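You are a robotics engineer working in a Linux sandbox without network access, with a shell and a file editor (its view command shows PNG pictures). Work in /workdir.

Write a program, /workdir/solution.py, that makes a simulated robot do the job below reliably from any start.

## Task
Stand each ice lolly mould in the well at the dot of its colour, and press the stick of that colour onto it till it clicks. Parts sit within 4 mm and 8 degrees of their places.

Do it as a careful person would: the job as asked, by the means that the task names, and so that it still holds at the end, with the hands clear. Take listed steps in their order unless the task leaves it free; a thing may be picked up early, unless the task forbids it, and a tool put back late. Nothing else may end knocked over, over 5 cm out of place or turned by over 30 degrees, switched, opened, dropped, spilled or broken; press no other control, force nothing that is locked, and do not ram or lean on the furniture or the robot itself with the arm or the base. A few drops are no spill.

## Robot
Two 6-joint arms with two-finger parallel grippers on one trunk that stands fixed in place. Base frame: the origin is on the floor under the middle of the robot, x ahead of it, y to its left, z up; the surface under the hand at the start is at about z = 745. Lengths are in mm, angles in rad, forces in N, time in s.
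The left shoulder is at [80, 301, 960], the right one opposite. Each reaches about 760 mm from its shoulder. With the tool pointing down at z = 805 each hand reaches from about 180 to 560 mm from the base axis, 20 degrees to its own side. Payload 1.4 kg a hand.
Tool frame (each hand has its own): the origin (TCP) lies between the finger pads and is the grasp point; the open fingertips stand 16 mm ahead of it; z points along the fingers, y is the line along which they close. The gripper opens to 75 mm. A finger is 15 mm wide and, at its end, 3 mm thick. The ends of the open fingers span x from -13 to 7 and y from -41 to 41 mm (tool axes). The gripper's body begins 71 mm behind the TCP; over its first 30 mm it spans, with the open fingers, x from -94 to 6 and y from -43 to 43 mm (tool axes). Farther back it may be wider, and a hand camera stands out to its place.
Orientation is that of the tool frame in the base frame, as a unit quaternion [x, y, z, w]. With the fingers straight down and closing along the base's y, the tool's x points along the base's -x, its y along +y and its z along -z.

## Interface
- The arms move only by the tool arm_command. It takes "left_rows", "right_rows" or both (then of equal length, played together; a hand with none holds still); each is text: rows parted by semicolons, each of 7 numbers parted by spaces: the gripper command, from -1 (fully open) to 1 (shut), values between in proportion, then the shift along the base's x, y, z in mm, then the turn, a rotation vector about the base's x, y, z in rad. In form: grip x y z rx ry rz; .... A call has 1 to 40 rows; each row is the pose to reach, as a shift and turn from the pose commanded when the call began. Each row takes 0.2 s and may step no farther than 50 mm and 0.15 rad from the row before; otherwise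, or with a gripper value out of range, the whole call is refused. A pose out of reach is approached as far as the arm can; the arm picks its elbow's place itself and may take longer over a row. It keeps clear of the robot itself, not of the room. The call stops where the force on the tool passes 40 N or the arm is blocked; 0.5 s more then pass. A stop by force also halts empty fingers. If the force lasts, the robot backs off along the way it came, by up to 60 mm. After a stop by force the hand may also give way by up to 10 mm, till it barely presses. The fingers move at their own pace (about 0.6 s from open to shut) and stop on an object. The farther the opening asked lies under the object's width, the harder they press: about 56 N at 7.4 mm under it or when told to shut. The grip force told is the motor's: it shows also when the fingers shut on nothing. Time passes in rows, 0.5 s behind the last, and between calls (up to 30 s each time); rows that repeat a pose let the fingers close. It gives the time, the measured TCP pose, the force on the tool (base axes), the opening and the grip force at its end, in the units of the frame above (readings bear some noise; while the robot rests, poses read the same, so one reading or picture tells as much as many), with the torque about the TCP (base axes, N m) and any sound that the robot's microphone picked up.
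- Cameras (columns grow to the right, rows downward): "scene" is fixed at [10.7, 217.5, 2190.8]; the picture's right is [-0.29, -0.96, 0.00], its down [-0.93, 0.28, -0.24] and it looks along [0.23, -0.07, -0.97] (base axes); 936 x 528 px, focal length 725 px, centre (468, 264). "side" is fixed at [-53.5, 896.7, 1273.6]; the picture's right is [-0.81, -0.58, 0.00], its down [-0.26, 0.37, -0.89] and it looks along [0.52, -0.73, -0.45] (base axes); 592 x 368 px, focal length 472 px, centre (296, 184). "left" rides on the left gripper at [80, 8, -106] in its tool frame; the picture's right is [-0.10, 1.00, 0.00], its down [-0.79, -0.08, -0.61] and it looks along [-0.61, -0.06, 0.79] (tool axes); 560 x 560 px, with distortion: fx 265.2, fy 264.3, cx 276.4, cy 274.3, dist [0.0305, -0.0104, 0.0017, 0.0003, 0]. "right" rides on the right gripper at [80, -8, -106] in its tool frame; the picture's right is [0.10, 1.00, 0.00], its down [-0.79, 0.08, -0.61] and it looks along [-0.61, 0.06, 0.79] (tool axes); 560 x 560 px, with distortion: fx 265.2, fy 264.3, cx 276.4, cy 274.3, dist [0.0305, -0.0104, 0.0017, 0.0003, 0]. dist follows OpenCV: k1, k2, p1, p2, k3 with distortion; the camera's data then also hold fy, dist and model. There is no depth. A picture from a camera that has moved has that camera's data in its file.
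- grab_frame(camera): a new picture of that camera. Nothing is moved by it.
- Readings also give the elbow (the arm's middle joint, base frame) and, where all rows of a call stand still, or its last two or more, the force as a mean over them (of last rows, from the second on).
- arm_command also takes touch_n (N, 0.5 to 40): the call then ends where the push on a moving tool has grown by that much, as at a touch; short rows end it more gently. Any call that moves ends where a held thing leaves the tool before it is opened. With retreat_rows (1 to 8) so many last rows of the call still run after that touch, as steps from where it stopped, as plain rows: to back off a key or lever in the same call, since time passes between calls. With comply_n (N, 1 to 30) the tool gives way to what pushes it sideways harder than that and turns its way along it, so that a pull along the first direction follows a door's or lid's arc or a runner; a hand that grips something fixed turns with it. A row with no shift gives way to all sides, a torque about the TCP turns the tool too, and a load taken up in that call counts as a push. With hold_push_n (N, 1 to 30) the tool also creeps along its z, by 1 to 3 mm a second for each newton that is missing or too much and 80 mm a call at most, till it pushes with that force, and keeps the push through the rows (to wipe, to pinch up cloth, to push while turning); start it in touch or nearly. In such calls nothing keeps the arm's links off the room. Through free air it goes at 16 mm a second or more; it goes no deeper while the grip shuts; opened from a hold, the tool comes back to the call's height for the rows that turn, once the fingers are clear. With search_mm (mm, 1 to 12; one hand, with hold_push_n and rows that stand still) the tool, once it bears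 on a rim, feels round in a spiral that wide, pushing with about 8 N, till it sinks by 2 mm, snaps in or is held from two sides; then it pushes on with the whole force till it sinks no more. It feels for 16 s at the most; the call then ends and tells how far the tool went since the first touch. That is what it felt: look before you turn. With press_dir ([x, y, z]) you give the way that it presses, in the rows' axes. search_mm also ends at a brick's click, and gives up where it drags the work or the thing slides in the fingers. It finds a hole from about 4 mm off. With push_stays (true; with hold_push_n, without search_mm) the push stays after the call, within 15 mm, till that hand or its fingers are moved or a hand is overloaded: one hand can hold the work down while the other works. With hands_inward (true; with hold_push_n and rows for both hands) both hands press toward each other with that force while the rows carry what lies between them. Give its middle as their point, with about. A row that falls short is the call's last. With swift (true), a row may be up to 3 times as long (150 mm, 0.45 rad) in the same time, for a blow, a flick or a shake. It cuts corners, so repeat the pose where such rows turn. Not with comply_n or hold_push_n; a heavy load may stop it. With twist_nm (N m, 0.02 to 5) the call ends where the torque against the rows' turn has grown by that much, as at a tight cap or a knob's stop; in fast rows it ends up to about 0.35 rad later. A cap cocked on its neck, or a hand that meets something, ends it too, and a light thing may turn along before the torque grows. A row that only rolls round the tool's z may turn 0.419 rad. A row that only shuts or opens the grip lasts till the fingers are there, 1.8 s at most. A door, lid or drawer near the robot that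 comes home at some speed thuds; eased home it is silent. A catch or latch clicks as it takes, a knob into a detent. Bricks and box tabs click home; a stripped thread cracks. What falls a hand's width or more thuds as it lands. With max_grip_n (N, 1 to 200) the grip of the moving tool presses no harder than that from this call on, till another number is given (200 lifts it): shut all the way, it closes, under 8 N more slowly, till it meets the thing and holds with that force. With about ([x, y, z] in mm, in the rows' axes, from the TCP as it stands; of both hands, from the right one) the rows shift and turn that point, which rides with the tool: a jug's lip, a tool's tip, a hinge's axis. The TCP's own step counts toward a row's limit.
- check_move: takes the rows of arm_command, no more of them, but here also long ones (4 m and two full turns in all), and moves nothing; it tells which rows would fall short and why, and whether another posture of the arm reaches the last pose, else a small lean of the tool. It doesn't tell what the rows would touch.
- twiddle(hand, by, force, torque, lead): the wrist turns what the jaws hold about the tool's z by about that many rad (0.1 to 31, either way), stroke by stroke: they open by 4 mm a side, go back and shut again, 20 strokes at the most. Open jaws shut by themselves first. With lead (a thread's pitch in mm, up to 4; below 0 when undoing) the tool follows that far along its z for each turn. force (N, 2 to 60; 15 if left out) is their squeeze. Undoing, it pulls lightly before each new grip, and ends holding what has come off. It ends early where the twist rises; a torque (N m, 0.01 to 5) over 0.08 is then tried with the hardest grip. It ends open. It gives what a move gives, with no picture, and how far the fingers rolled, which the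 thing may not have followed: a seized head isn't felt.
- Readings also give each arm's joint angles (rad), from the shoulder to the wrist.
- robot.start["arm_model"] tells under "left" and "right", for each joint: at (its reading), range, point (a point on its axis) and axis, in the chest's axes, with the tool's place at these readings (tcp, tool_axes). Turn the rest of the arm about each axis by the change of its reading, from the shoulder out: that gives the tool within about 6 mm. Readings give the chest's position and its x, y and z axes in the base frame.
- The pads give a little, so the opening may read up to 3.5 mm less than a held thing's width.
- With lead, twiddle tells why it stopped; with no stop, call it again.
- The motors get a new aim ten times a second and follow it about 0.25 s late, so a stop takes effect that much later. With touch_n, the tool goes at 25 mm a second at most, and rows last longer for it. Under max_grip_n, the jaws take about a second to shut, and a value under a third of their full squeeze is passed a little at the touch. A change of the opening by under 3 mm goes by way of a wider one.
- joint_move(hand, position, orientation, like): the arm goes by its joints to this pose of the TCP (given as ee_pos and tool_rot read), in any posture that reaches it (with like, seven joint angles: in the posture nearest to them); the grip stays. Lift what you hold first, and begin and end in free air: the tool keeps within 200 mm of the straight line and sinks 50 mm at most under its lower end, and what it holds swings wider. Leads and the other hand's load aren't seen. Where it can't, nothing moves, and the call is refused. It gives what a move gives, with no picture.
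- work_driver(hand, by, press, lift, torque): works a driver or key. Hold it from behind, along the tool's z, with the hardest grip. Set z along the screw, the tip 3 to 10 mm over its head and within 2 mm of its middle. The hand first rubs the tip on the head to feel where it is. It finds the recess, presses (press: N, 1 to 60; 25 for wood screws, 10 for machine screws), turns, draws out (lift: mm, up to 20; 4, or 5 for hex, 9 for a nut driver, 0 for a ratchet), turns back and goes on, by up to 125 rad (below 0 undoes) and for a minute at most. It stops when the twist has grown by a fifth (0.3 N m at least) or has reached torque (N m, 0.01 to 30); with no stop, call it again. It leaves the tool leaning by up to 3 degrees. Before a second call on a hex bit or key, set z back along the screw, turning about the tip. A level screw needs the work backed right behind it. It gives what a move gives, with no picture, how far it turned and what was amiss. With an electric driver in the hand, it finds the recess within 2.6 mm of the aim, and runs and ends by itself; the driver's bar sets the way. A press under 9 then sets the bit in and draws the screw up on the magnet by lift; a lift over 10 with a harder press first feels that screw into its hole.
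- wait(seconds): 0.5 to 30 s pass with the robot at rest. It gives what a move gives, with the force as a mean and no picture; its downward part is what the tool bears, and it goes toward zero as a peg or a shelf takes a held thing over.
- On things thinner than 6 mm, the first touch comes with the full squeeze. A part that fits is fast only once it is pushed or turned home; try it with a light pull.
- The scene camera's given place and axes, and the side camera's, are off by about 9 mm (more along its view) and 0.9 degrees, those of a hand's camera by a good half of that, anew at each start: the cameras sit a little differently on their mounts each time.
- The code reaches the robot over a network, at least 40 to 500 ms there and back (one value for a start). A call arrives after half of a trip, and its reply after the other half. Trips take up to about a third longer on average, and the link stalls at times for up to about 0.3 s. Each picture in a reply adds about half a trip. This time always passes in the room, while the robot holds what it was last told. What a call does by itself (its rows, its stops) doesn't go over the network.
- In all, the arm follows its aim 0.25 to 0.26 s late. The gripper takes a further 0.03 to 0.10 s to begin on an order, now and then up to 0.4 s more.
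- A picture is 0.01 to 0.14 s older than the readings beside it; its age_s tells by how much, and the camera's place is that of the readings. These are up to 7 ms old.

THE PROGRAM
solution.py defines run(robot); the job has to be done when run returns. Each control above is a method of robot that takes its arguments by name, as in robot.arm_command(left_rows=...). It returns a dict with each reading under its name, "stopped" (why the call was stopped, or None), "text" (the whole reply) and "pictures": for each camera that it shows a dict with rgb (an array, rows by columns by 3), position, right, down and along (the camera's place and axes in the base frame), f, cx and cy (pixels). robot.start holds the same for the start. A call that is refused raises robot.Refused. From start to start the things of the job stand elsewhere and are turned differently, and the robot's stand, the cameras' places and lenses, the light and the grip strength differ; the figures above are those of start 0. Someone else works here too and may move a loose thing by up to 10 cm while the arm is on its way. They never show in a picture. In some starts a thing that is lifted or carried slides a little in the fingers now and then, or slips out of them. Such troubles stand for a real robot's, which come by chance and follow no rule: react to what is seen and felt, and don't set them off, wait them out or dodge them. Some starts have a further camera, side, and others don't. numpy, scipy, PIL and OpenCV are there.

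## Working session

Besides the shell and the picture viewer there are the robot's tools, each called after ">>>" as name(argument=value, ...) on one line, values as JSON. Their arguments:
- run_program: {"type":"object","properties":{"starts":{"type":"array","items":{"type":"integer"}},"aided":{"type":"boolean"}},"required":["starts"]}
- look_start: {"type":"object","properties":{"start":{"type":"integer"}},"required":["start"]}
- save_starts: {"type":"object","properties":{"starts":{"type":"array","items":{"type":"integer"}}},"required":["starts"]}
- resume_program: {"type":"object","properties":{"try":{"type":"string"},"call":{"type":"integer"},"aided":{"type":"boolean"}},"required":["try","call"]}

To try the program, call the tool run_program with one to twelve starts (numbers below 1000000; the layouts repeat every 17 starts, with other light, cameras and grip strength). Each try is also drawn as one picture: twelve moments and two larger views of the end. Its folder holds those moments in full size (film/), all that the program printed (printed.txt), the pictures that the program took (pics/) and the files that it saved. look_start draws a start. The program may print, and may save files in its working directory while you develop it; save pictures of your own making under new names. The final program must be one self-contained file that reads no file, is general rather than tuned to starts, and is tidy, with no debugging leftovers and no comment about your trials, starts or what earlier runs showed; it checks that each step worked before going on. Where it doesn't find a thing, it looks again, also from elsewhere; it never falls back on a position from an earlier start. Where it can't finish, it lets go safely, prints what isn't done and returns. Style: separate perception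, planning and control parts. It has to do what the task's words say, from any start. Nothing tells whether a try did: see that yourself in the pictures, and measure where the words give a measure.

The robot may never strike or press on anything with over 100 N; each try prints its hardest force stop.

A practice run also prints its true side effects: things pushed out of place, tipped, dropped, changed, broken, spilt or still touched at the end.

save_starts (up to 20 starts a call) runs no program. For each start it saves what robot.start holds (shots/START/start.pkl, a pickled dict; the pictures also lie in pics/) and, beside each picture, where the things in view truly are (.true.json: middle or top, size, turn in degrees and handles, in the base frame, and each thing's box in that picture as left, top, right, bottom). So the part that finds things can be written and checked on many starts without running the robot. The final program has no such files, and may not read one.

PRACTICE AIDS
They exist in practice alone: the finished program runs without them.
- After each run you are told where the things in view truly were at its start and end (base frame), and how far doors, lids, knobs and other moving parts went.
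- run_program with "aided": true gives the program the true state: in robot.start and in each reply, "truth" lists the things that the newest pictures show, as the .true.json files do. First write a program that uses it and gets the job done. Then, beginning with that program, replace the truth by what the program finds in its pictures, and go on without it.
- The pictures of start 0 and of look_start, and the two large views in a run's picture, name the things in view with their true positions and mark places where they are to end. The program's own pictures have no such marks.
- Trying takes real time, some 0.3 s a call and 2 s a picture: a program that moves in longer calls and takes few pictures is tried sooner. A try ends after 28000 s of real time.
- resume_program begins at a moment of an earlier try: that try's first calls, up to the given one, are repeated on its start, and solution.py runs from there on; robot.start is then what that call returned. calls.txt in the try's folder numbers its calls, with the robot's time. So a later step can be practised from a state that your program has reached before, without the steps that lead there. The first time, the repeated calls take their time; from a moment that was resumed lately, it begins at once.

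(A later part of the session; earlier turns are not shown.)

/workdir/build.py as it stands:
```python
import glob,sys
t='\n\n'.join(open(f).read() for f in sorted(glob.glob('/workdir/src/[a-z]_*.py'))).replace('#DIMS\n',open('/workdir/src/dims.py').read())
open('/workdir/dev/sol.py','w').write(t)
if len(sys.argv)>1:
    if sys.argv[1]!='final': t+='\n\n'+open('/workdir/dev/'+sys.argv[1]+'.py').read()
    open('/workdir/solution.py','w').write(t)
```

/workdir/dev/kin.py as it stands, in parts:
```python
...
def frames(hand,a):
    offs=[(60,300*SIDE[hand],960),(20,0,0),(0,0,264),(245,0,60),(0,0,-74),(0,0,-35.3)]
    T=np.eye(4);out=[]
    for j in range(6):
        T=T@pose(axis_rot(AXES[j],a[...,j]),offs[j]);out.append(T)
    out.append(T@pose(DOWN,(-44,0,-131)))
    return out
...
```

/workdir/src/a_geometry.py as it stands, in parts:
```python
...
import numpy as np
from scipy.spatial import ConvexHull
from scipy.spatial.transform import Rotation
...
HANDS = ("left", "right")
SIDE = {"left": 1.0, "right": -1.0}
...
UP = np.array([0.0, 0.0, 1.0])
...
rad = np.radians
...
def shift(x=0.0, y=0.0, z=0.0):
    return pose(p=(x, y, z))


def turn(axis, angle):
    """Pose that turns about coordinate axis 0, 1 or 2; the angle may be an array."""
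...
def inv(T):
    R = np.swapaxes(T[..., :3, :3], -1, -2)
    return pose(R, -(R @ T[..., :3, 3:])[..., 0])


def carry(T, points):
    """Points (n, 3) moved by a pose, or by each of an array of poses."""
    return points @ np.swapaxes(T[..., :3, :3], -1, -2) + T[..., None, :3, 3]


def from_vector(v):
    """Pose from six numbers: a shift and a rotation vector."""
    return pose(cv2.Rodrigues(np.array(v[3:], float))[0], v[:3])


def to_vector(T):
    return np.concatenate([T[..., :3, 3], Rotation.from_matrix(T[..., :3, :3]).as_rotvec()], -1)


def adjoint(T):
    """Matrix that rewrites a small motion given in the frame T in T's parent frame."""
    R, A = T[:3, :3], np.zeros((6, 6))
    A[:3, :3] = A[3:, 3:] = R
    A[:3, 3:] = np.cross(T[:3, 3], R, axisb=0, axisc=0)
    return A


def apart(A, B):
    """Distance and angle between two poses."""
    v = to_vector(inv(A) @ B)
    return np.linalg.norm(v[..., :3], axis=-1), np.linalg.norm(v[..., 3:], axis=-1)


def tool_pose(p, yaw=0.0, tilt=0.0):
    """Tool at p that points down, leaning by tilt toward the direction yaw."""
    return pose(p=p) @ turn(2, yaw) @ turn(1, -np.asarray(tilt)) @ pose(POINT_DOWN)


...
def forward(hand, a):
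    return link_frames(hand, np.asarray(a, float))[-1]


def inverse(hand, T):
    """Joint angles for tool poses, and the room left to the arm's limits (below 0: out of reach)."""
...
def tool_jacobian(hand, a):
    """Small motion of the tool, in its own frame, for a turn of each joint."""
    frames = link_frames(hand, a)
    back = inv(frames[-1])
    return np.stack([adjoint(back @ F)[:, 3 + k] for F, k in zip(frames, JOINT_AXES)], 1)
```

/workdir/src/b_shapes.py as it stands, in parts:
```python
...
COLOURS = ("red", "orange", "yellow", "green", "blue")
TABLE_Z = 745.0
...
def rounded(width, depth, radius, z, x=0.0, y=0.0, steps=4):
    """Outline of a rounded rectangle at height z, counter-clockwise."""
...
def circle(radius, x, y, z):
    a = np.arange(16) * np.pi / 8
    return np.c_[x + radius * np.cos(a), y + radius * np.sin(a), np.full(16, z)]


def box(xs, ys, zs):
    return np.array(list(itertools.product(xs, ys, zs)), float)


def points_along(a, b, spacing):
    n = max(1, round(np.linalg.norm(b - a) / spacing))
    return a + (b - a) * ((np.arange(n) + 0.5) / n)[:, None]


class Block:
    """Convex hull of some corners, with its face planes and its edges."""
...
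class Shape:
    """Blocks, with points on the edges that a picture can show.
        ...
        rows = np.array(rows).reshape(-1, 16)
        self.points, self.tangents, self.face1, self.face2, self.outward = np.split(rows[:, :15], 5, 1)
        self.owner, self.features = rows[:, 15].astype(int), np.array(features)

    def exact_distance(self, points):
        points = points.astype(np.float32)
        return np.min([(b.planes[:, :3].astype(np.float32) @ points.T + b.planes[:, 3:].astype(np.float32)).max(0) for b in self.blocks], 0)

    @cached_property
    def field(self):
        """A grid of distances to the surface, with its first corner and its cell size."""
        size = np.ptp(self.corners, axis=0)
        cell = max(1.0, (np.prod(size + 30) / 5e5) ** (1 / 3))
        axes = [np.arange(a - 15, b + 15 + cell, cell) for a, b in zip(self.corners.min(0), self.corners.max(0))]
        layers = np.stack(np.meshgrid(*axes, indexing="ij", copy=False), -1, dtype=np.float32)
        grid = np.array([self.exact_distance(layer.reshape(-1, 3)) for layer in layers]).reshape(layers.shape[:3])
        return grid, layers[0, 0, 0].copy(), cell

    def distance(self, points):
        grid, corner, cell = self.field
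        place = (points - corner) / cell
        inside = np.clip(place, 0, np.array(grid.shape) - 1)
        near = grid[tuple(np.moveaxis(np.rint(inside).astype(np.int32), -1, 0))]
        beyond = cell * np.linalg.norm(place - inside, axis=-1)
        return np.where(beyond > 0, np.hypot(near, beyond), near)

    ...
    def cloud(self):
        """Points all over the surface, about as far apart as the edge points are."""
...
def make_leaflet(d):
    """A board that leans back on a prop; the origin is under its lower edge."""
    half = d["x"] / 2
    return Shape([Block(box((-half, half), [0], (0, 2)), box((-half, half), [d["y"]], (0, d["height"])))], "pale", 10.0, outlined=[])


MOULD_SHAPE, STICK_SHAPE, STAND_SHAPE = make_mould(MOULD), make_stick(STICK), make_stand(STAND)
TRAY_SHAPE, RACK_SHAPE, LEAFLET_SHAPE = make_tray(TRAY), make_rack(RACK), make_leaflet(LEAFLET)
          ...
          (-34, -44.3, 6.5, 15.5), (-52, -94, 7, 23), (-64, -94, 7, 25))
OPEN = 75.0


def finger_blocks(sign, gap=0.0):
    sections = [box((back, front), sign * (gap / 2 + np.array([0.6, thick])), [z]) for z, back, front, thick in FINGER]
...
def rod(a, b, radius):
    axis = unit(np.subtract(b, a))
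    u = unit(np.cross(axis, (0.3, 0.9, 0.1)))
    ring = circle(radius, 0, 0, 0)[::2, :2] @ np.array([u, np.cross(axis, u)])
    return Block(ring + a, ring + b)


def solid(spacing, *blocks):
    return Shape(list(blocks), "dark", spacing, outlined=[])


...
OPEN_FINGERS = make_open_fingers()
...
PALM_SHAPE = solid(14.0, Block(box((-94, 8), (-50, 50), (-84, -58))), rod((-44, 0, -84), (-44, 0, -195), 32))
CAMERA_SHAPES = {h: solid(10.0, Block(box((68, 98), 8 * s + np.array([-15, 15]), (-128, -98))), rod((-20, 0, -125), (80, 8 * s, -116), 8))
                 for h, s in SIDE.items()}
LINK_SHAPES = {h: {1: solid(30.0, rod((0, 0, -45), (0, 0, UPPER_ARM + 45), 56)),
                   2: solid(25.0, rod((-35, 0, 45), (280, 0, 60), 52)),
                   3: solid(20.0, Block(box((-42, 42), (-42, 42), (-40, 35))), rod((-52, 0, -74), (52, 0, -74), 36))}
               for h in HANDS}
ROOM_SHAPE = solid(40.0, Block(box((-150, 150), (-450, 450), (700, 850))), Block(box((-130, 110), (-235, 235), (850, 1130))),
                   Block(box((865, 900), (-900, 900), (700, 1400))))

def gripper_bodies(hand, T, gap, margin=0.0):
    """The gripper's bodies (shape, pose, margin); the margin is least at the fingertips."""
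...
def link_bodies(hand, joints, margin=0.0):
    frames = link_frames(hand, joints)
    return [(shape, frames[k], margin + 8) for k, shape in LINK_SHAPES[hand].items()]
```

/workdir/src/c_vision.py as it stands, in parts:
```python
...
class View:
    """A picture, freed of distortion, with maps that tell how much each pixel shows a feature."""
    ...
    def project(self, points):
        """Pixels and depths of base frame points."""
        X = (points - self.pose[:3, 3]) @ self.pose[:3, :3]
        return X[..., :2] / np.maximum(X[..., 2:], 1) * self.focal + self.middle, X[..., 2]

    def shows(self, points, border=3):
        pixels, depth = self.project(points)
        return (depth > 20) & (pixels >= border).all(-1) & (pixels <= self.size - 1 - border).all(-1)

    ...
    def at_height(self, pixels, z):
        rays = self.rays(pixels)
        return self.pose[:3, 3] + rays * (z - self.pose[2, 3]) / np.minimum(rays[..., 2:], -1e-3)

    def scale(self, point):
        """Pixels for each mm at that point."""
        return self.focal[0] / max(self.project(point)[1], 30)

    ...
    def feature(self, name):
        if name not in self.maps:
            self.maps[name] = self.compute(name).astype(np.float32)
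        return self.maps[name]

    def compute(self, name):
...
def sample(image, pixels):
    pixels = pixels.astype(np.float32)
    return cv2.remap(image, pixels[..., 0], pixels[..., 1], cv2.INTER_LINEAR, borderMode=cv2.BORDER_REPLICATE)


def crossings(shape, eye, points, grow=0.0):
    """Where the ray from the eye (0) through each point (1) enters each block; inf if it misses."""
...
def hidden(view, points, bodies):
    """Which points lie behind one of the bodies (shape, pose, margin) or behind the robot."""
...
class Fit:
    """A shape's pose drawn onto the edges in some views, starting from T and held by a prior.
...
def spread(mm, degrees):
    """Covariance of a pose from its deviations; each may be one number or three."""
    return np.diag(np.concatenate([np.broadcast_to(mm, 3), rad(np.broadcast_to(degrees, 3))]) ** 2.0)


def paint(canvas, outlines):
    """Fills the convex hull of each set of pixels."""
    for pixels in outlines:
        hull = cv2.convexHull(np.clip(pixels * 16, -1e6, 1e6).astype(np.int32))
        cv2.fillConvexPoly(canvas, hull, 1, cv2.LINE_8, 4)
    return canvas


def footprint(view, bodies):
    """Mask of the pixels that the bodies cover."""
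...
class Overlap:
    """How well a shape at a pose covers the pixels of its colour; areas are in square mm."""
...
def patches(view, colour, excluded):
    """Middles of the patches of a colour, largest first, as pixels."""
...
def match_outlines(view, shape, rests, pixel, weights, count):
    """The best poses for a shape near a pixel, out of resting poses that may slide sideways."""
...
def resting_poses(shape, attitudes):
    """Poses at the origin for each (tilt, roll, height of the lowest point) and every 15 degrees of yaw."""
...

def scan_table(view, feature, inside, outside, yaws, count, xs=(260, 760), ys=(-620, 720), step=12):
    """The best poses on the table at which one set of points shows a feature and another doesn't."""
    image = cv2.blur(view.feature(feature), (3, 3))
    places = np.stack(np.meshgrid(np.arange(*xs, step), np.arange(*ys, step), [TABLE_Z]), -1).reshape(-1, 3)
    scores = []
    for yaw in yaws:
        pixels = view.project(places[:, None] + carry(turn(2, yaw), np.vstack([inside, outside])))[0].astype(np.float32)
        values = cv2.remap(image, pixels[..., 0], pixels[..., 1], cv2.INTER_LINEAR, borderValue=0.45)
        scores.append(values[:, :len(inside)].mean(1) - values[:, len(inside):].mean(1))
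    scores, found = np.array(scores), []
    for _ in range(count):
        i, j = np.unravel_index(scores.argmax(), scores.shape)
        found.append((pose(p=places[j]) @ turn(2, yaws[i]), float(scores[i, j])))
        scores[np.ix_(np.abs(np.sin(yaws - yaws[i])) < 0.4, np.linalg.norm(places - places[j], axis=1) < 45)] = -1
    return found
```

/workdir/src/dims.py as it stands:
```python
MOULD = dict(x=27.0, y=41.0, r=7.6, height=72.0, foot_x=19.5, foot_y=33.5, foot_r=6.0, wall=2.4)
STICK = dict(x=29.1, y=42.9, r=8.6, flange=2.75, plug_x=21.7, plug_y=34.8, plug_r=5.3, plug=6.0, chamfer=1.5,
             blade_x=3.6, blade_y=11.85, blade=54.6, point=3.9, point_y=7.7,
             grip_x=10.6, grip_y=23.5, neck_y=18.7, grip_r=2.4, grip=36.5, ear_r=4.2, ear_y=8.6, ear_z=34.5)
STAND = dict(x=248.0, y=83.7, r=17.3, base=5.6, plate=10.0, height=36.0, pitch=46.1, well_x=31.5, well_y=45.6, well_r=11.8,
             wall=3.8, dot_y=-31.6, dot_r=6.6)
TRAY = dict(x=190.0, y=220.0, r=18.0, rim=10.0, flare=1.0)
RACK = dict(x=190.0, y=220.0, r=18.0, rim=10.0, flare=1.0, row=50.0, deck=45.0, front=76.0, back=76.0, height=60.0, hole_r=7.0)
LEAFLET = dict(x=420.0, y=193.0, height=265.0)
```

View /workdir/v/a.png

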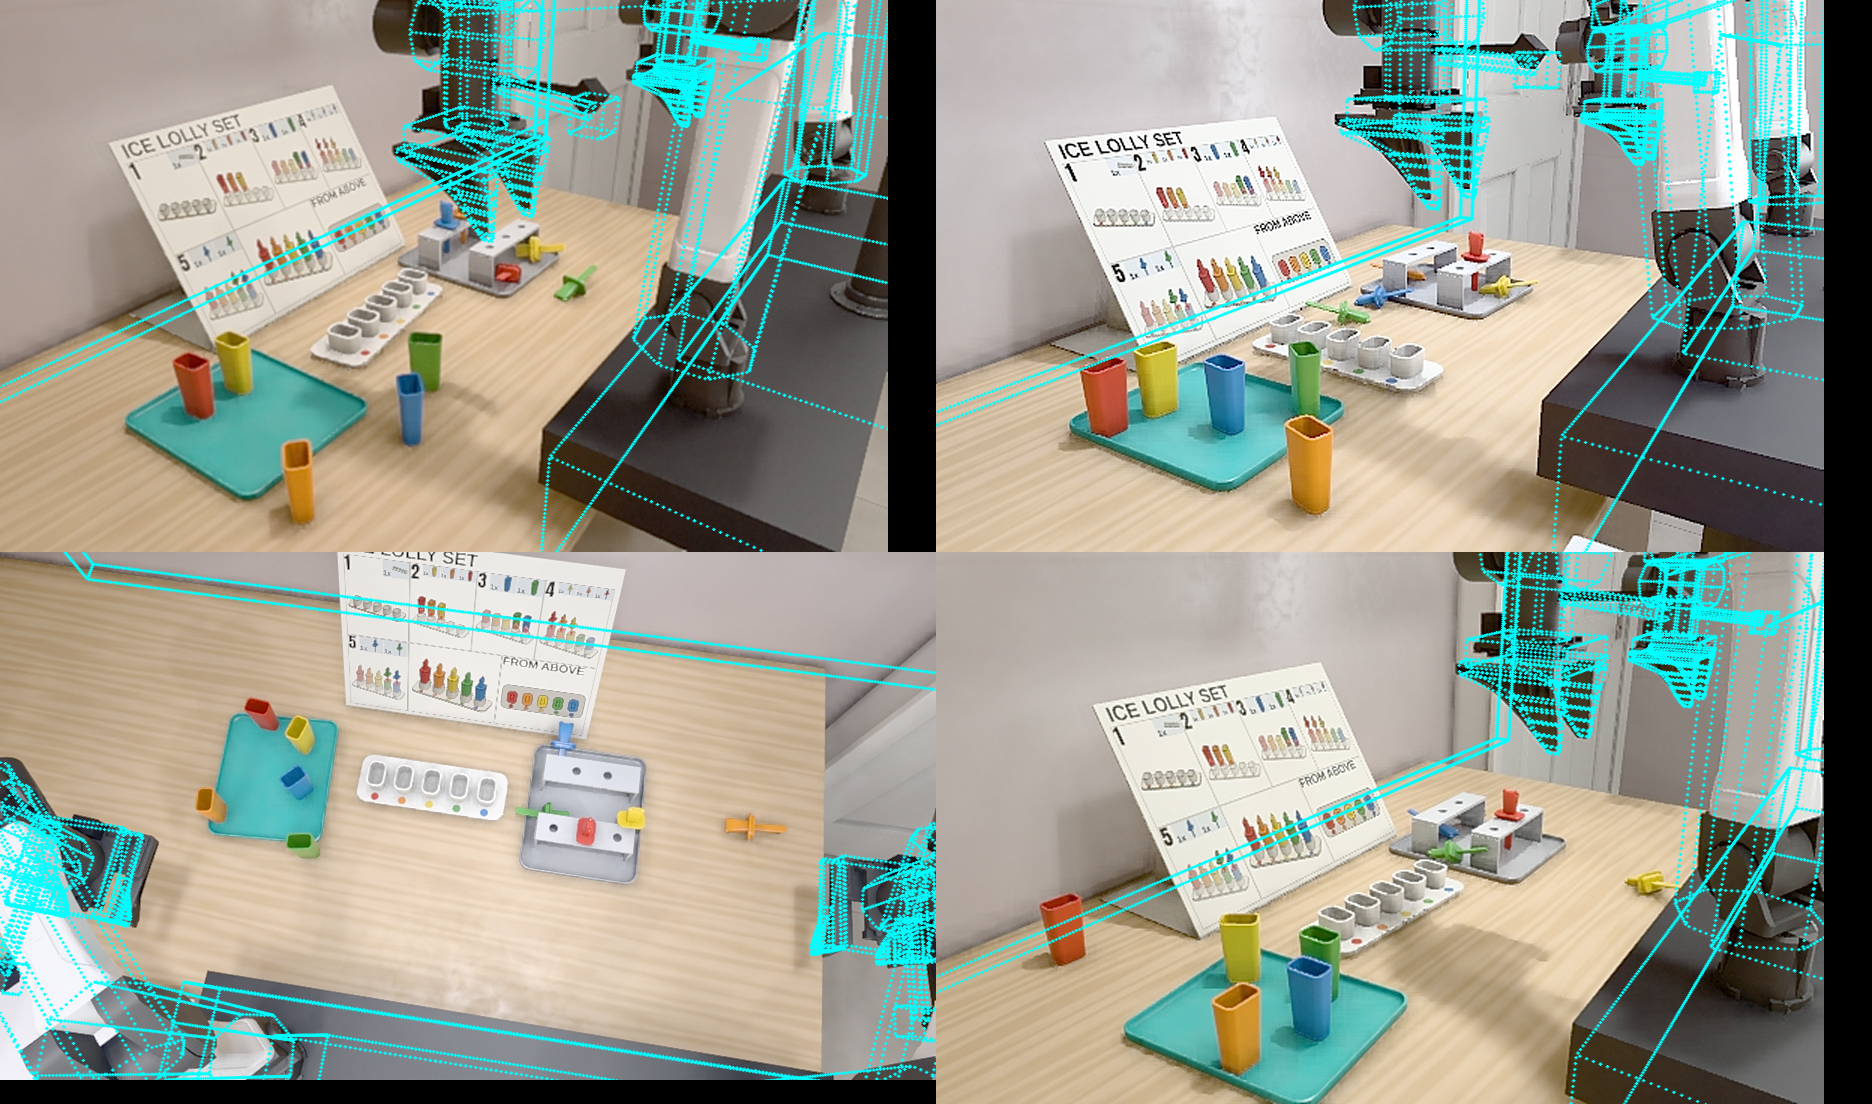

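```bash
cd /workdir; python3 - <<'E'
s=open('src/b_shapes.py').read()
s=s.replace('''CAMERA_SHAPES = {h: solid(10.0, Block(box((68, 98), 8 * s + np.array([-15, 15]), (-128, -98))), rod((-20, 0, -125), (80, 8 * s, -116), 8))
                 for h, s in SIDE.items()}''','''CAMERA_SHAPES = {h: solid(10.0, Block(carry(MOUNTS[h], box((-14, 14), (-14, 14), (-28, 2)))), rod((-20, 0, -125), (85, 8 * SIDE[h], -118), 9))
                 for h in HANDS}''')
s=s.replace("rod((-52, 0, -74), (52, 0, -74), 36)","rod((-45, 0, -74), (85, 0, -74), 36)")
s=s.replace('''ROOM_SHAPE = solid(40.0, Block(box((-150, 150), (-450, 450), (700, 850))), Block(box((-130, 110), (-235, 235), (850, 1130))),
                   Block(box((865, 900), (-900, 900), (700, 1400))))''','''SHELF_SHAPE = solid(40.0, Block(box((0, 160), (-450, 450), (700, 870))))
UNSEEN_SHAPE = solid(40.0, Block(box((170, 860), (-750, 750), (700, 860))), Block(box((620, 860), (-750, 750), (700, 1020))))
WALL_X = 860.0''')
s=s.replace('''OPEN = 75.0
''','''OPEN = 75.0
MOUNTS = {"left": from_vector([79.5, 7.7, -105.3, -0.4968, -0.5475, 1.6022]),
          "right": from_vector([79.6, -7.85, -106.0, -0.5334, -0.4838, 1.4150])}
''')
s=s.replace('''    return Shape([Block(box((-half, half), [0], (0, 2)), box((-half, half), [d["y"]], (0, d["height"])))], "pale", 10.0, outlined=[])''',
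'''    board = np.array([(-half, 0, 2), (half, 0, 2), (half, d["y"], d["height"]), (-half, d["y"], d["height"])])
    return Shape([Block(board, box((-half, half), (0, d["y"]), [0]))], "pale", 10.0, [(board, "pale", 1)], outlined=[])''')
open('src/b_shapes.py','w').write(s)
s=open('src/c_vision.py').read()
a=s.index('def scan_table')
s=s[:a]+'''def rate_poses(view, feature, inside, outside, poses):
    """For each pose, how much better the inside points show a feature than the outside points."""
    image = cv2.blur(np.where(view.masked, np.float32(0.4), view.feature(feature)), (3, 3))
    scores = []
    for some in np.array_split(poses, len(poses) // 4000 + 1):
        pixels = view.project(carry(some, np.vstack([inside, outside])))[0].astype(np.float32)
        values = cv2.remap(image, pixels[..., 0], pixels[..., 1], cv2.INTER_LINEAR, borderValue=0.4)
        scores.append(values[:, :len(inside)].mean(1) - values[:, len(inside):].sum(1) / max(1, len(outside)))
    return np.concatenate(scores)


def best_apart(poses, scores, count, mm, angle):
    """The best-scoring poses that differ from each other."""
    chosen = []
    for k in np.argsort(-scores)[:400]:
        if all(d > mm or a > angle for d, a in (apart(T, poses[k]) for T in chosen)):
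            chosen.append(poses[k])
            if len(chosen) == count:
                break
    return chosen
'''
s=s.replace('''    @cached_property
    def smooth(self):''','''    @cached_property
    def masked(self):
        return footprint(self, self.robot) > 0

    @cached_property
    def smooth(self):''')
s=s.replace("self.maps[name] = self.compute(name).astype(np.float32)","self.maps[name] = self.compute(name).astype(np.float32)")
s=s.replace("from scipy.spatial import ConvexHull","from scipy.spatial import ConvexHull")
open('src/c_vision.py','w').write(s)
s=open('src/a_geometry.py').read()
s=s.replace("from scipy.spatial import ConvexHull","from scipy.linalg import block_diag\nfrom scipy.spatial import ConvexHull")
open('src/a_geometry.py','w').write(s)
E
cat > src/d_belief.py <<'E'
# ======================================================================================
# Perception: one Kalman filter for the arms' errors, the cameras and the things
# ======================================================================================


class Belief:
    """The joint covariance of the errors of all frames."""

    def __init__(self):
        self.frames, self.P = [], np.zeros((0, 0))

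    def add(self, frame, covariance):
        self.frames.append(frame)
        self.P = block_diag(self.P, covariance)
        return slice(len(self.P) - len(covariance), len(self.P))

    def fuse(self, slopes, information, pull):
        """Takes in a measurement of slopes @ errors, given as information matrix and vector."""
        shared = self.P @ slopes.T
        gain = shared @ np.linalg.inv(np.eye(len(pull)) + information @ slopes @ shared)
        self.P -= gain @ information @ shared.T
        self.P = (self.P + self.P.T) / 2
        correction = gain @ pull
        for frame in self.frames:
            frame.correct(correction[frame.slot])


class Frame:
    """A pose that is known only roughly, in the base frame or in a parent frame."""

    def __init__(self, belief, local, covariance, parent=None):
        self.belief, self.local, self.parent = belief, local, parent
        self.slot = belief.add(self, covariance)

    @property
    def pose(self):
        return self.parent.pose @ self.local if self.parent else self.local

    def slopes(self):
        """The error of the pose, in its own frame, for each error in the belief."""
        J = adjoint(inv(self.local)) @ self.parent.slopes() if self.parent else np.zeros((6, len(self.belief.P)))
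        J[:, self.slot] += np.eye(6)
        return J

    def slopes_from(self, other):
        return self.slopes() - adjoint(inv(self.pose) @ other.pose) @ other.slopes()

    def covariance_from(self, other):
        J = self.slopes_from(other)
        return J @ self.belief.P @ J.T

    def correct(self, change):
        self.local = self.local @ from_vector(change)

    def loosen(self, covariance):
        self.belief.P[self.slot, self.slot] += covariance

    def reset(self, local, covariance, parent=None):
        """Forgets what was known of this frame."""
        self.local, self.parent = local, parent
        self.belief.P[self.slot] = self.belief.P[:, self.slot] = 0
        self.loosen(covariance)

    def attach(self, parent):
        """Gives the frame another parent, or none, and keeps it where it is."""
        J = self.slopes_from(parent) if parent else self.slopes()
        self.local, self.parent = inv(parent.pose) @ self.pose if parent else self.pose, parent
        P = self.belief.P
        P[self.slot] = J @ P
        P[:, self.slot] = P @ J.T


class Tool(Frame):
    """A hand's true pose: each joint is off its reading by a lasting offset and some passing play."""

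    OFFSET = np.array([0.03, 0.03, 0.03, 0.04, 0.03, 0.03])
    PLAY = np.array([0.0012, 0.001, 0.001, 0.002, 0.002, 0.002])

    def __init__(self, belief, hand):
        self.belief, self.hand, self.parent = belief, hand, None
        self.errors, self.reading, self.gap = np.zeros(12), np.zeros(6), OPEN
        self.slot = belief.add(self, np.diag(np.concatenate([self.OFFSET, self.PLAY]) ** 2))

    @property
    def offsets(self):
        return self.errors[:6] + self.errors[6:]

    @property
    def joints(self):
        return self.reading + self.offsets

    @property
    def pose(self):
        return forward(self.hand, self.joints)

    def slopes(self):
        J = np.zeros((6, len(self.belief.P)))
        J[:, self.slot] = np.tile(tool_jacobian(self.hand, self.joints), 2)
        return J

    def correct(self, change):
        self.errors += change

    def read(self, reading, gap):
        """Takes in new readings; the farther a joint has turned, the less of its play is kept."""
        turned = np.abs(reading - self.reading)
        keep = np.concatenate([np.ones(6), np.exp(-turned / 0.1)])
        self.reading, self.gap, self.errors = reading, gap, self.errors * keep
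        self.belief.P[self.slot] *= keep[:, None]
        self.belief.P[:, self.slot] *= keep
        self.loosen(np.diag(np.concatenate([0.0005 ** 2 * turned, self.PLAY ** 2 * (1.01 - keep[6:] ** 2)])))


class Thing(Frame):
    """Something on the table. It is found once it has a pose, and sure while the pictures agree with it."""

    def __init__(self, belief, kind, colour=None):
        super().__init__(belief, np.eye(4), spread(1, 1))
        self.kind, self.colour, self.shape = kind, colour, SHAPES[kind]
        self.found = self.sure = False

    def __str__(self):
        return f"{self.colour} {self.kind}" if self.colour else self.kind

    @property
    def centre(self):
        return carry(self.pose, self.shape.centre[None])[0]
E
cat > src/e_world.py <<'E'
# ======================================================================================
# Perception: finding the things and keeping track of them
# ======================================================================================

SHAPES = {"stand": STAND_SHAPE, "tray": TRAY_SHAPE, "rack": RACK_SHAPE, "leaflet": LEAFLET_SHAPE,
          "mould": MOULD_SHAPE, "stick": STICK_SHAPE}
RESTS = {"mould": resting_poses(MOULD_SHAPE, [(0, 0, 2), (87, 0, 1), (87, 90, 1)]),
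         "stick": resting_poses(STICK_SHAPE, [(0, 0, 12), (76, 0, 2), (91, 0, 3), (106, 0, 2), (120, 0, 2), (150, 0, 6), (73, 90, 2),
                                              (95, 90, 3), (112, 90, 2), (100, 45, 2), (100, 135, 2)])}
ROUGHNESS = {"stand": 1.0, "tray": 4.0, "rack": 3.0, "leaflet": 8.0, "mould": 1.0, "stick": 1.0}
FLAT = spread((40, 40, 0.3), (0.1, 0.1, 15))
NUDGE = {"mould": spread((4, 4, 2), (3, 3, 10)), "stick": spread(4, 8)}


def outline_probes(kind):
    """Points on a fixture just inside its outline, and points on the table just outside it."""
    def around(corners):
        return np.vstack([points_along(a, b, 28) for a, b in zip(corners, np.roll(corners, -1, 0))])

    if kind == "leaflet":
        half, slope = LEAFLET["x"] / 2, np.array([0, LEAFLET["y"], LEAFLET["height"]])
        return tuple(np.vstack([points_along(np.array([-x, y, 0]), np.array([x, y, 0]), 25)] +
                               [np.outer(np.linspace(0.03, 0.4, 7), slope) + (s * x, 0, 0) for s in (-1, 1)])
                     for x, y in ((half - 10, 10), (half + 14, -12)))
    d = {"stand": STAND, "tray": TRAY, "rack": RACK}[kind]
    return tuple(around(rounded(d["x"] + 2 * g, d["y"] + 2 * g, d["r"] + g, 8, steps=2)) for g in (-7, 11))


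class World:
    """What the robot knows of itself and of the table."""

    def __init__(self):
        self.belief = Belief()
        self.tools = {h: Tool(self.belief, h) for h in HANDS}
        self.cameras = {h: Frame(self.belief, MOUNTS[h], spread((3, 3, 6), 0.3), self.tools[h]) for h in HANDS}
        self.fixtures = [Thing(self.belief, kind) for kind in ("stand", "tray", "rack", "leaflet")]
        self.stand, self.tray, self.rack, self.leaflet = self.fixtures
        self.moulds = {c: Thing(self.belief, "mould", c) for c in COLOURS}
        self.sticks = {c: Thing(self.belief, "stick", c) for c in COLOURS}
        self.parts = [*self.moulds.values(), *self.sticks.values()]
        self.dots = np.zeros((5, 5))
        self.random = np.random.default_rng(0)

    # ---- what stands where

    def bodies(self, *without, margin=0.0):
        return [(t.shape, t.pose, margin) for t in self.fixtures + self.parts if t.found and t not in without]

    def held(self, hand):
        return [p for p in self.parts if p.parent is self.tools[hand]]

    def arm_bodies(self, hand, margin=0.0):
        tool = self.tools[hand]
        return gripper_bodies(hand, tool.pose, tool.gap, margin) + link_bodies(hand, tool.joints, margin)

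    def twin(self, part):
        return (self.sticks if part.kind == "mould" else self.moulds)[part.colour]

    def seat(self, part):
        """The frame on which a part belongs, and the part's place in that frame."""
        if part.kind == "stick":
            return self.twin(part), shift(z=MOULD["height"])
        order = max(itertools.permutations(range(5)), key=lambda wells: self.dots[range(5), wells].sum())
        return self.stand, shift((order[COLOURS.index(part.colour)] - 2) * STAND["pitch"], 0, STAND["floor"])

    # ---- pictures

    def view(self, camera, picture):
        view = View(camera, picture)
        if camera not in self.cameras:
            self.cameras[camera] = Frame(self.belief, view.pose, spread((9, 9, 16), 0.9))
        view.arms = {h: (t.reading, t.gap) for h, t in self.tools.items()}
        return self.aim(view)

    def aim(self, view):
        """Gives a view the camera pose and the arms that the belief now holds for its moment."""
        view.pose, view.robot = self.cameras[view.camera].pose, []
        for hand, (reading, gap) in view.arms.items():
            tool = self.tools[hand]
            joints = tool.joints if np.abs(reading - tool.reading).max() < 0.02 else tool.reading + tool.errors[:6]
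            joints = joints + reading - tool.reading
            T = forward(hand, joints)
            if hand == view.camera:
                view.pose = T @ self.cameras[hand].local
                view.robot += [(s, U, 1.5) for s, U, _ in gripper_bodies(hand, T, gap) if s is not CAMERA_SHAPES[hand]]
            else:
                view.robot += gripper_bodies(hand, T, gap, 2) + link_bodies(hand, joints)
        return view

    def fuse_fit(self, slopes, before, fit, floor):
        softer = np.linalg.inv(np.eye(6) + fit.information @ floor)
        self.belief.fuse(slopes, softer @ fit.information, softer @ (fit.pull + fit.information @ to_vector(inv(before) @ fit.pose)))

    def fit_fingers(self, view):
        """Learns from the open fingers how the camera sits on its hand."""
        tool, camera = self.tools[view.camera], self.cameras[view.camera]
        view.robot = [(PALM_SHAPE, tool.pose, 3)]
        fit = Fit([view], OPEN_FINGERS, tool.pose, tool.covariance_from(camera) + spread(0.5, 0.05), reaches=(18, 10, 5, 3))
        if fit.support > 0.7:
            self.fuse_fit(tool.slopes_from(camera), tool.pose, fit, spread(0.2, 0.1))
        self.aim(view)
        return fit.support > 0.7

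    def read_dots(self, view):
        """Adds up how much the dot at each well shows each colour."""
        places = carry(self.stand.pose, np.array([((k - 2) * STAND["pitch"], STAND["dot_y"], STAND["plate"] + 0.5) for k in range(5)]))
        clear = view.shows(places) & ~hidden(view, places, self.bodies(self.stand, margin=3))
        clear &= crossings(STAND_SHAPE, *np.split(carry(inv(self.stand.pose), np.vstack([view.pose[:3, 3], places])), [1])).min(1) > 1
        pixels = view.project(places)[0][None]
        self.dots += [clear * view.scale(places[2]) * sample(view.feature(colour), pixels)[0] for colour in COLOURS]

    # ---- keeping track

    def fit_near(self, view, thing, covariance):
        """The best fit within what the covariance allows; a wide one is first searched by samples."""
        shape, T, bodies = thing.shape, thing.pose, self.bodies(thing, margin=1)
        samples = self.random.multivariate_normal(np.zeros(6), covariance, 600, method="eigh")
        poses = T @ pose(Rotation.from_rotvec(samples[:, 3:]).as_matrix(), samples[:, :3])
        corners = shape.corners[::max(1, len(shape.corners) // 8)]
        blur = np.median(np.linalg.norm(view.project(carry(poses[:50], corners))[0] - view.project(carry(T, corners))[0], axis=-1))
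        starts = [T]
        if blur > 5:
            probes = (shape.cloud[::20], np.zeros((0, 3))) if thing.colour else outline_probes(thing.kind)
            scores = rate_poses(view, thing.colour or shape.feature, *probes, poses)
            starts += best_apart(poses, scores, 5 if blur > 12 else 2, 3, 0.1)
        reaches = (14, 8, 4, 3) if blur > 5 else (7, 4, 3) if blur > 2 else (4, 3)
        fits = [Fit([view], shape, start, covariance, thing.colour, bodies, reaches, T) for start in starts]
        return max(fits, key=lambda fit: fit.support * min(fit.count, 60))

    def overlap(self, view, part, T):
        twin = self.twin(part)
        return Overlap(view, part.shape, T, part.colour, self.bodies(part, margin=1),
                       [(twin.shape, twin.pose, 0)] * twin.found + [(LEAFLET_SHAPE, self.leaflet.pose, 0)] * self.leaflet.found)

    def agrees(self, view, thing, fit, covariance):
        miss = to_vector(inv(thing.pose) @ fit.pose)
        if fit.count < 20 or fit.support < 0.45 or miss @ np.linalg.solve(covariance, miss) > 24:
            return False
        return not thing.colour or self.overlap(view, thing, fit.pose).filled > 0.8

    def exposed(self, view, thing):
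        """The share of a thing that the view shows."""
        points = carry(thing.pose, thing.shape.cloud[::len(thing.shape.cloud) // 60])
        return np.mean(view.shows(points) & ~hidden(view, points, self.bodies(thing)))

    def track(self, view, thing):
        """Measures a thing in the newest view: True if it is there, False if it is gone, None if unclear."""
        camera, exposed = self.cameras[view.camera], self.exposed(view, thing)
        if exposed < 0.2:
            return None
        mm = ROUGHNESS[thing.kind] * (0.15 + 0.001 * np.linalg.norm(thing.centre - camera.pose[:3, 3]))
        floor = spread(mm, np.degrees(mm / thing.shape.radius))
        nudge = NUDGE.get(thing.kind, spread((4, 4, 0), (0, 0, 3)))
        for extra in (0 * nudge, nudge):
            covariance = thing.covariance_from(camera) + floor + extra
            fit = self.fit_near(view, thing, covariance)
            if self.agrees(view, thing, fit, covariance) and (not extra.any() or fit.support > 0.6):
                thing.loosen(extra)
                self.fuse_fit(thing.slopes_from(camera), thing.pose, fit, floor)
                self.aim(view)
                return True
        if thing.colour:
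            overlap = self.overlap(view, thing, thing.pose)
            return False if overlap.miss > 100 and overlap.filled < 0.7 else None
        return False if exposed > 0.6 and fit.support < 0.35 and thing is not self.leaflet else None

    def observe(self, view, focus=()):
        """Measures what the newest view shows from near enough, the things in focus last."""
        eye = view.pose[:3, 3]
        near = [t for t in self.fixtures + self.parts if view.camera not in HANDS or np.linalg.norm(t.centre - eye) < 380 + 2 * t.shape.radius]
        seen = {}
        for thing in [t for t in near if t not in focus] + list(focus):
            if thing.found:
                seen[thing] = self.track(view, thing)
                if seen[thing] is False:
                    thing.sure = False
        if seen.get(self.stand):
            self.read_dots(view)
        return seen

    # ---- finding anew

    def find_fixture(self, view, thing):
        """Searches the whole table for a fixture in a view from above."""
        yaws = rad(np.arange(-120, -59, 6) if thing is self.leaflet else np.arange(0, 180, 7.5))
        places = np.stack(np.meshgrid(np.arange(280, 790, 11), np.arange(-560, 760, 11), [TABLE_Z]), -1).reshape(-1, 3)
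        for other in self.fixtures:
            if other.found and other.sure and other is not thing:
                places = places[other.shape.distance(carry(inv(other.pose), places + 6 * UP)) > 30]
        poses = (pose(p=places)[:, None] @ turn(2, yaws)).reshape(-1, 4, 4)
        scores = rate_poses(view, thing.shape.feature, *outline_probes(thing.kind), poses)
        starts = best_apart(poses, scores, 4, 25, 0.3)
        if thing is not self.leaflet:
            starts += [T @ turn(2, np.pi) for T in starts] + [starts[0] @ turn(2, s * np.pi / 2) for s in (-1, 1)]
        fits = [Fit([view], thing.shape, T, FLAT, None, self.bodies(thing), (8, 5, 3)) for T in starts]
        best = max(fits, key=lambda fit: fit.support * min(fit.count, 60))
        if best.support > 0.35 and scores.max() > 0.35:
            thing.reset(best.pose, FLAT)
            thing.found = thing.sure = True
            self.track(view, thing)
        return thing.sure

    def rate(self, views, part, T):
        """How well a part at a pose explains its colour in the views, from 0 to 1."""
        overlaps = [(self.overlap(v, part, T), min(v.scale(T[:3, 3]), 1.5)) for v in views]
        hit = sum(o.hit * w for o, w in overlaps)
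        return hit / (hit + sum((1.5 * o.miss + o.stray) * w for o, w in overlaps) + 60)

    def guesses(self, views, part, places):
        """Poses that a part may have at the given places, each with its rating, the best first."""
        rated = []
        for place in places:
            near = sorted((v for v in views if v.shows(place[None])[0]), key=lambda v: -self.coloured_pixels(v, part.colour, place))[:4]
            bodies, starts = self.bodies(part, margin=1), []
            for view in near[:2]:
                unknown = view.masked | (footprint(view, [b for b in bodies if b[0].radius < 70]) > 0)
                coloured = view.feature(part.colour)
                weights = np.where(unknown, coloured - 0.1, 1.7 * coloured - 0.7).astype(np.float32)
                starts += match_outlines(view, part.shape, RESTS[part.kind], view.project(place)[0], weights, 5 if part.kind == "stick" else 3)
            for start in starts:
                fit = Fit(near, part.shape, start, spread(8, 15), part.colour, bodies, (10, 5, 3))
                if fit.count:
                    sunk = TABLE_Z - carry(fit.pose, part.shape.corners)[:, 2].min()
                    rated.append((self.rate(near, part, fit.pose) + 0.3 * fit.support - 0.03 * max(0, sunk - 3), fit))
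        return sorted(rated, key=lambda r: -r[0])

    @staticmethod
    def coloured_pixels(view, colour, place):
        steps = np.linspace(-50, 50, 25) * view.scale(place)
        pixels = view.project(place)[0] + np.stack(np.meshgrid(steps, steps), -1)
        return (sample(view.feature(colour), pixels) * ((pixels >= 0) & (pixels < view.size)).all(-1)).sum() * view.scale(place)

    def coloured_places(self, views, colour, known):
        """Places on the table that show a colour which the known bodies don't explain."""
        places = []
        for view in views:
            excluded = cv2.dilate(footprint(view, known), np.ones((7, 7), np.uint8)) | view.masked
            if self.stand.found:
                dots = [circle(STAND["dot_r"] + 5, (k - 2) * STAND["pitch"], STAND["dot_y"], STAND["plate"]) for k in range(5)]
                paint(excluded, [view.project(carry(self.stand.pose, d))[0] for d in dots if view.shows(carry(self.stand.pose, d)).any()])
            for pixel in patches(view, colour, excluded)[:4]:
                if all(np.linalg.norm(view.project(p)[0] - pixel) > 55 * view.scale(p) for p in places):
                    places.append(view.at_height(pixel, TABLE_Z + 30))
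        return places[:5]

    def find_parts(self, views, parts):
        """Finds anew the mould, the stick or both of one colour."""
        for part in parts:
            part.found = False
        known = [(t.shape, t.pose, 0) for t in (self.leaflet, self.twin(parts[0])) if t.found]
        places = self.coloured_places(views, parts[0].colour, known)
        options = [[g for g in self.guesses(views, p, places) if g[0] > 0.55] + [(0, None)] for p in parts]

        def worth(choice):
            centres = [carry(f.pose, p.shape.centre[None])[0] for p, (_, f) in zip(parts, choice) if f]
            return sum(rating for rating, _ in choice) - 9 * (len(centres) == 2 and np.linalg.norm(centres[0] - centres[1]) < 28)

        for part, (rating, fit) in zip(parts, max(itertools.product(*options), key=worth)):
            if fit:
                part.reset(fit.pose, 3 * fit.covariance + spread(2, 2))
            part.found, part.sure, part.rating = fit is not None, rating > 0.9, rating
E
cat > src/h_control.py <<'E'
# ======================================================================================
# Control: moving arms whose joints are soft and stick
# ======================================================================================


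class Arms:
    """Plays paths of true joint angles, leading each joint by what its friction holds it back."""

    FRICTION = np.array([4.0, 12.5, 10.5, 7.5, 8.0, 8.0]) / 1000
    BACKLASH = np.array([2.7, 0.8, 0.0, 0.0, 0.0, 0.8]) / 1000

    def __init__(self, robot, world):
        self.robot, self.world = robot, world
        self.command = {h: self.read_joints(robot.start, h) for h in HANDS}
        self.side = {h: np.zeros(6) for h in HANDS}
        self.opening = {h: OPEN for h in HANDS}
        self.take_in(robot.start)

    @staticmethod
    def read_joints(reply, hand):
        return inverse(hand, pose(Rotation.from_quat(reply[f"{hand}_tool_rot"]).as_matrix(), reply[f"{hand}_ee_pos"]))[0]

    def take_in(self, reply):
        self.reply = reply
        for hand, tool in self.world.tools.items():
            reading = self.read_joints(reply, hand)
            lag = (self.command[hand] - reading) / self.FRICTION
            self.side[hand] = np.where(np.abs(lag) > 0.3, np.sign(lag), self.side[hand])
            tool.read(reading - self.BACKLASH * self.side[hand], reply[f"{hand}_finger_gap"])

    def look(self, camera):
        return self.world.view(camera, self.robot.grab_frame(camera=camera)["pictures"][camera])

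    def play(self, hand, commands, **options):
        """Sends commanded joint angles as rows, in as many calls as it takes; False if it was stopped."""
        grip = 1 - 2 * self.opening[hand] / OPEN
        while len(commands):
            start, poses = forward(hand, self.command[hand]), forward(hand, commands[:40])
            turns = Rotation.from_matrix(poses[:, :3, :3] @ start[:3, :3].T).as_rotvec()
            count = max(1, np.argmax(np.append(np.linalg.norm(turns, axis=1) > 2.0, True)))
            rows = np.c_[np.full(count, grip), poses[:count, :3, 3] - start[:3, 3], turns[:count]]
            reply = self.robot.arm_command(**{f"{hand}_rows": ";".join(" ".join(f"{v:.5f}" for v in row) for row in rows)}, **options)
            self.command[hand] = self.read_joints(reply, hand) if reply["stopped"] else commands[count - 1]
            self.take_in(reply)
            if reply["stopped"]:
                return False
            commands = commands[count:]
        return True

    def follow(self, hand, path, speed, **options):
        """Goes along true joint angles, from the present ones on, at about that many mm a second."""
        tool = self.world.tools[hand]
        path = np.vstack([tool.joints, path])
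        fine = np.vstack([np.linspace(a, b, 8, endpoint=False) for a, b in zip(path, path[1:])] + [path[-1]])
        poses = forward(hand, fine)
        mm, angle = apart(poses[:-1], poses[1:])
        clock = np.concatenate([[0], np.cumsum(np.maximum(mm / min(0.2 * speed, 36), angle / min(0.001 * speed, 0.105)) + 1e-6)])
        count = int(np.ceil(clock[-1])) + 1
        ticks = np.concatenate([[0], np.cumsum(np.append(np.ones(count - 1), 0.4))]) / (count - 0.6) * clock[-1]
        steps = np.stack([np.interp(ticks, clock, joint) for joint in fine.T], 1)
        commands, side, turning = [], self.side[hand].copy(), steps[0]
        for step in steps[1:]:
            side = np.where(side * (step - turning) <= 0, np.where(np.abs(step - turning) > 0.001, np.sign(step - turning), side), side)
            turning = np.where(side * (step - turning) > 0, step, turning)
            commands.append(step - tool.offsets + side * (self.FRICTION + self.BACKLASH))
        return self.play(hand, np.array(commands + commands[-1:]), **options)

    def glide(self, hand, poses, speed, **options):
        """Goes in straight lines through true tool poses."""
        return self.follow(hand, inverse(hand, lines_through(self.world.tools[hand].pose, poses, 6))[0], speed, **options)

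    def settle(self, hand, T, tolerance, tries=4):
        """Nudges the joints that fall short till the tool is at the true pose T."""
        tool = self.world.tools[hand]
        for _ in range(tries):
            mm, angle = apart(tool.pose, T)
            if mm + 50 * angle < tolerance:
                return True
            error = inverse(hand, T)[0] - tool.joints
            lever = np.linalg.norm(tool_jacobian(hand, tool.joints)[:3], axis=0) + 50
            way, side = np.sign(error), self.side[hand]
            lead = np.maximum(way * (self.command[hand] - tool.reading), 0.8 * self.FRICTION + self.BACKLASH)
            command = tool.reading + np.clip(error, -0.03, 0.03) + way * np.where(way == side, np.minimum(lead, 2 * self.FRICTION), lead)
            command = np.where(np.abs(error) * lever > 0.25 * tolerance, command, self.command[hand])
            if not self.play(hand, np.array([command] * 2)):
                break
        return False

    def set_opening(self, hand, opening):
        self.opening[hand] = opening
        return self.play(hand, np.array([self.command[hand]]))
E
python3 - <<'E'
s=open('/workdir/src/a_geometry.py').read()
s=s.replace('''def tool_pose(''','''def lines_through(start, poses, spacing):
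    """Poses about that many mm apart on the straight lines from a start through some poses."""
    steps = []
    for A, B in zip([start, *poses], poses):
        v = to_vector(inv(A) @ B)
        shares = np.linspace(0, 1, int(max(np.linalg.norm(v[:3]), 100 * np.linalg.norm(v[3:])) / spacing) + 2)[1:, None]
        steps.append(A @ pose(Rotation.from_rotvec(shares * v[3:]).as_matrix(), shares * v[:3]))
    return np.concatenate(steps)


def tool_pose(''')
open('/workdir/src/a_geometry.py','w').write(s)
s=open('/workdir/src/dims.py').read()
s=s.replace("base=5.6,","base=5.6, floor=10.0,")
open('/workdir/src/dims.py','w').write(s)
s=open('/workdir/src/e_world.py').read()
s=s.replace('''        clear &= crossings(STAND_SHAPE, *np.split(carry(inv(self.stand.pose), np.vstack([view.pose[:3, 3], places])), [1])).min(1) > 1
''','''        local = carry(inv(self.stand.pose), np.vstack([view.pose[:3, 3], places]))
        clear &= crossings(STAND_SHAPE, local[0], local[1:]).min(1) > 1
''')
open('/workdir/src/e_world.py','w').write(s)
E
cat > dev/logged.py <<'E'
import pickle,time,cv2,numpy as np
def pack(r):
    r=dict(r)
    if r.get('pictures'): r['pictures']={k:{**p,'rgb':cv2.imencode('.png',p['rgb'],[16,1])[1]} for k,p in r['pictures'].items()}
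    return r
def unpack(r):
    r=dict(r)
    if r.get('pictures'): r['pictures']={k:{**p,'rgb':cv2.imdecode(p['rgb'],1)} for k,p in r['pictures'].items()}
    return r
class Logged:
    def __init__(s,robot):
        s.r=robot;s.start=robot.start;s.Refused=robot.Refused;s.f=open('log.pkl','wb');s.n=0;pickle.dump(('start',{},pack(s.start)),s.f)
    def __getattr__(s,name):
        def call(**k):
            r=getattr(s.r,name)(**k);s.n+=1;pickle.dump((name,k,pack(r)),s.f);s.f.flush();return r
        return call
def records(d):
    import glob
    f=open(glob.glob(f'/workdir/runs/{d}*/log.pkl')[0],'rb')
    while True:
        try: yield pickle.load(f)
        except EOFError: return
class End(Exception): pass
class Replay:
    class Refused(Exception): pass
    def __init__(s,d): s.it=records(d);s.start=unpack(next(s.it)[2]);s.n=0
    def __getattr__(s,name):
        def call(**k):
            try: n,k0,r=next(s.it)
            except StopIteration: raise End('end of log')
            s.n+=1
            if n!=name: raise End(f'diverged at {s.n}: {n} vs {name}')
            return unpack(r)
        return call
E
cat > dev/w_survey.py <<'E'
import sys
sys.path.insert(0,'/workdir/dev')
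from logged import Logged
def run(robot):
    robot=Logged(robot);w=World();arms=Arms(robot,w)
    def go(h,T): 
        a,room=inverse(h,T);assert room>0,(h,T,a);arms.follow(h,[a],200)
    park={h:tool_pose((170,540*s,1000),rad(65*s),0) for h,s in SIDE.items()}
    for h in HANDS: go(h,park[h])
    for c in robot.start['pictures']:
        if c not in HANDS: robot.grab_frame(camera=c)
    P={'left':[((400,480,950),20,10,0),((450,330,930),-20,20,-30),((380,180,940),0,15,35),((420,40,940),-35,25,-20)],
       'right':[((400,-350,950),10,10,10),((470,-200,930),40,25,50),((350,-80,940),0,20,-20),((400,50,950),35,25,35)]}
    for h in HANDS:
        for k,(p,yaw,tilt,roll) in enumerate(P[h]):
            T=tool_pose(p,rad(yaw),rad(tilt))@turn(2,rad(yaw-roll));go(h,T)
            if k in(1,2):
                e=[apart(w.tools[h].pose,T)[0]]
                for i in range(3):
                    arms.settle(h,T,.8,1);e.append(apart(w.tools[h].pose,T)[0])
                print(h,np.round(e,1))
            robot.grab_frame(camera=h)
        go(h,park[h])
E
python3 build.py w_survey; df -h /workdir | tail -1; cd dev; python3 -c "
from viz import *
for h,P in {'left':[((400,480,950),20,10,0),((450,330,930),-20,20,-30),((380,180,940),0,15,35),((420,40,940),-35,25,-20),((170,540,1000),65,0,65)],'right':[((400,-350,950),10,10,10),((470,-200,930),40,25,50),((350,-80,940),0,20,-20),((400,50,950),35,25,35)]}.items():
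  for p,yaw,tilt,roll in P: print(h,inverse(h,tool_pose(p,rad(yaw),rad(tilt))@turn(2,rad(yaw-roll))))
"
```

```text
/dev/vda        252G  1.9G   80G   3% /
left (array([ 0.45,  0.43, -0.16, -0.44, -0.02, -0.44]), np.float64(0.4037473801550321))
left (array([ 0.08,  0.31,  0.09, -0.72, -0.14, -0.58]), np.float64(0.6844216466697977))
left (array([-0.3 ,  0.15,  0.25, -0.65,  0.08,  0.9 ]), np.float64(0.6135969525045096))
left (array([-0.6 ,  0.43, -0.09, -0.77, -0.01,  0.25]), np.float64(0.7378305105349799))
left (array([ 1.14,  0.14,  0.03, -0.17, -0.  , -0.01]), np.float64(0.13044523741660222))
right (array([-0.13,  0.28,  0.03, -0.48,  0.05,  0.3 ]), np.float64(0.44758605183625977))
right (array([ 0.22,  0.36,  0.04, -0.79,  0.2 ,  0.61]), np.float64(0.7553002611572671))
right (array([ 0.65,  0.19,  0.2 , -0.67, -0.21, -0.97]), np.float64(0.6379049383996965))
right (array([ 0.81,  0.63, -0.44, -0.62, -0.08, -0.18]), np.float64(0.5007088327793064))
```

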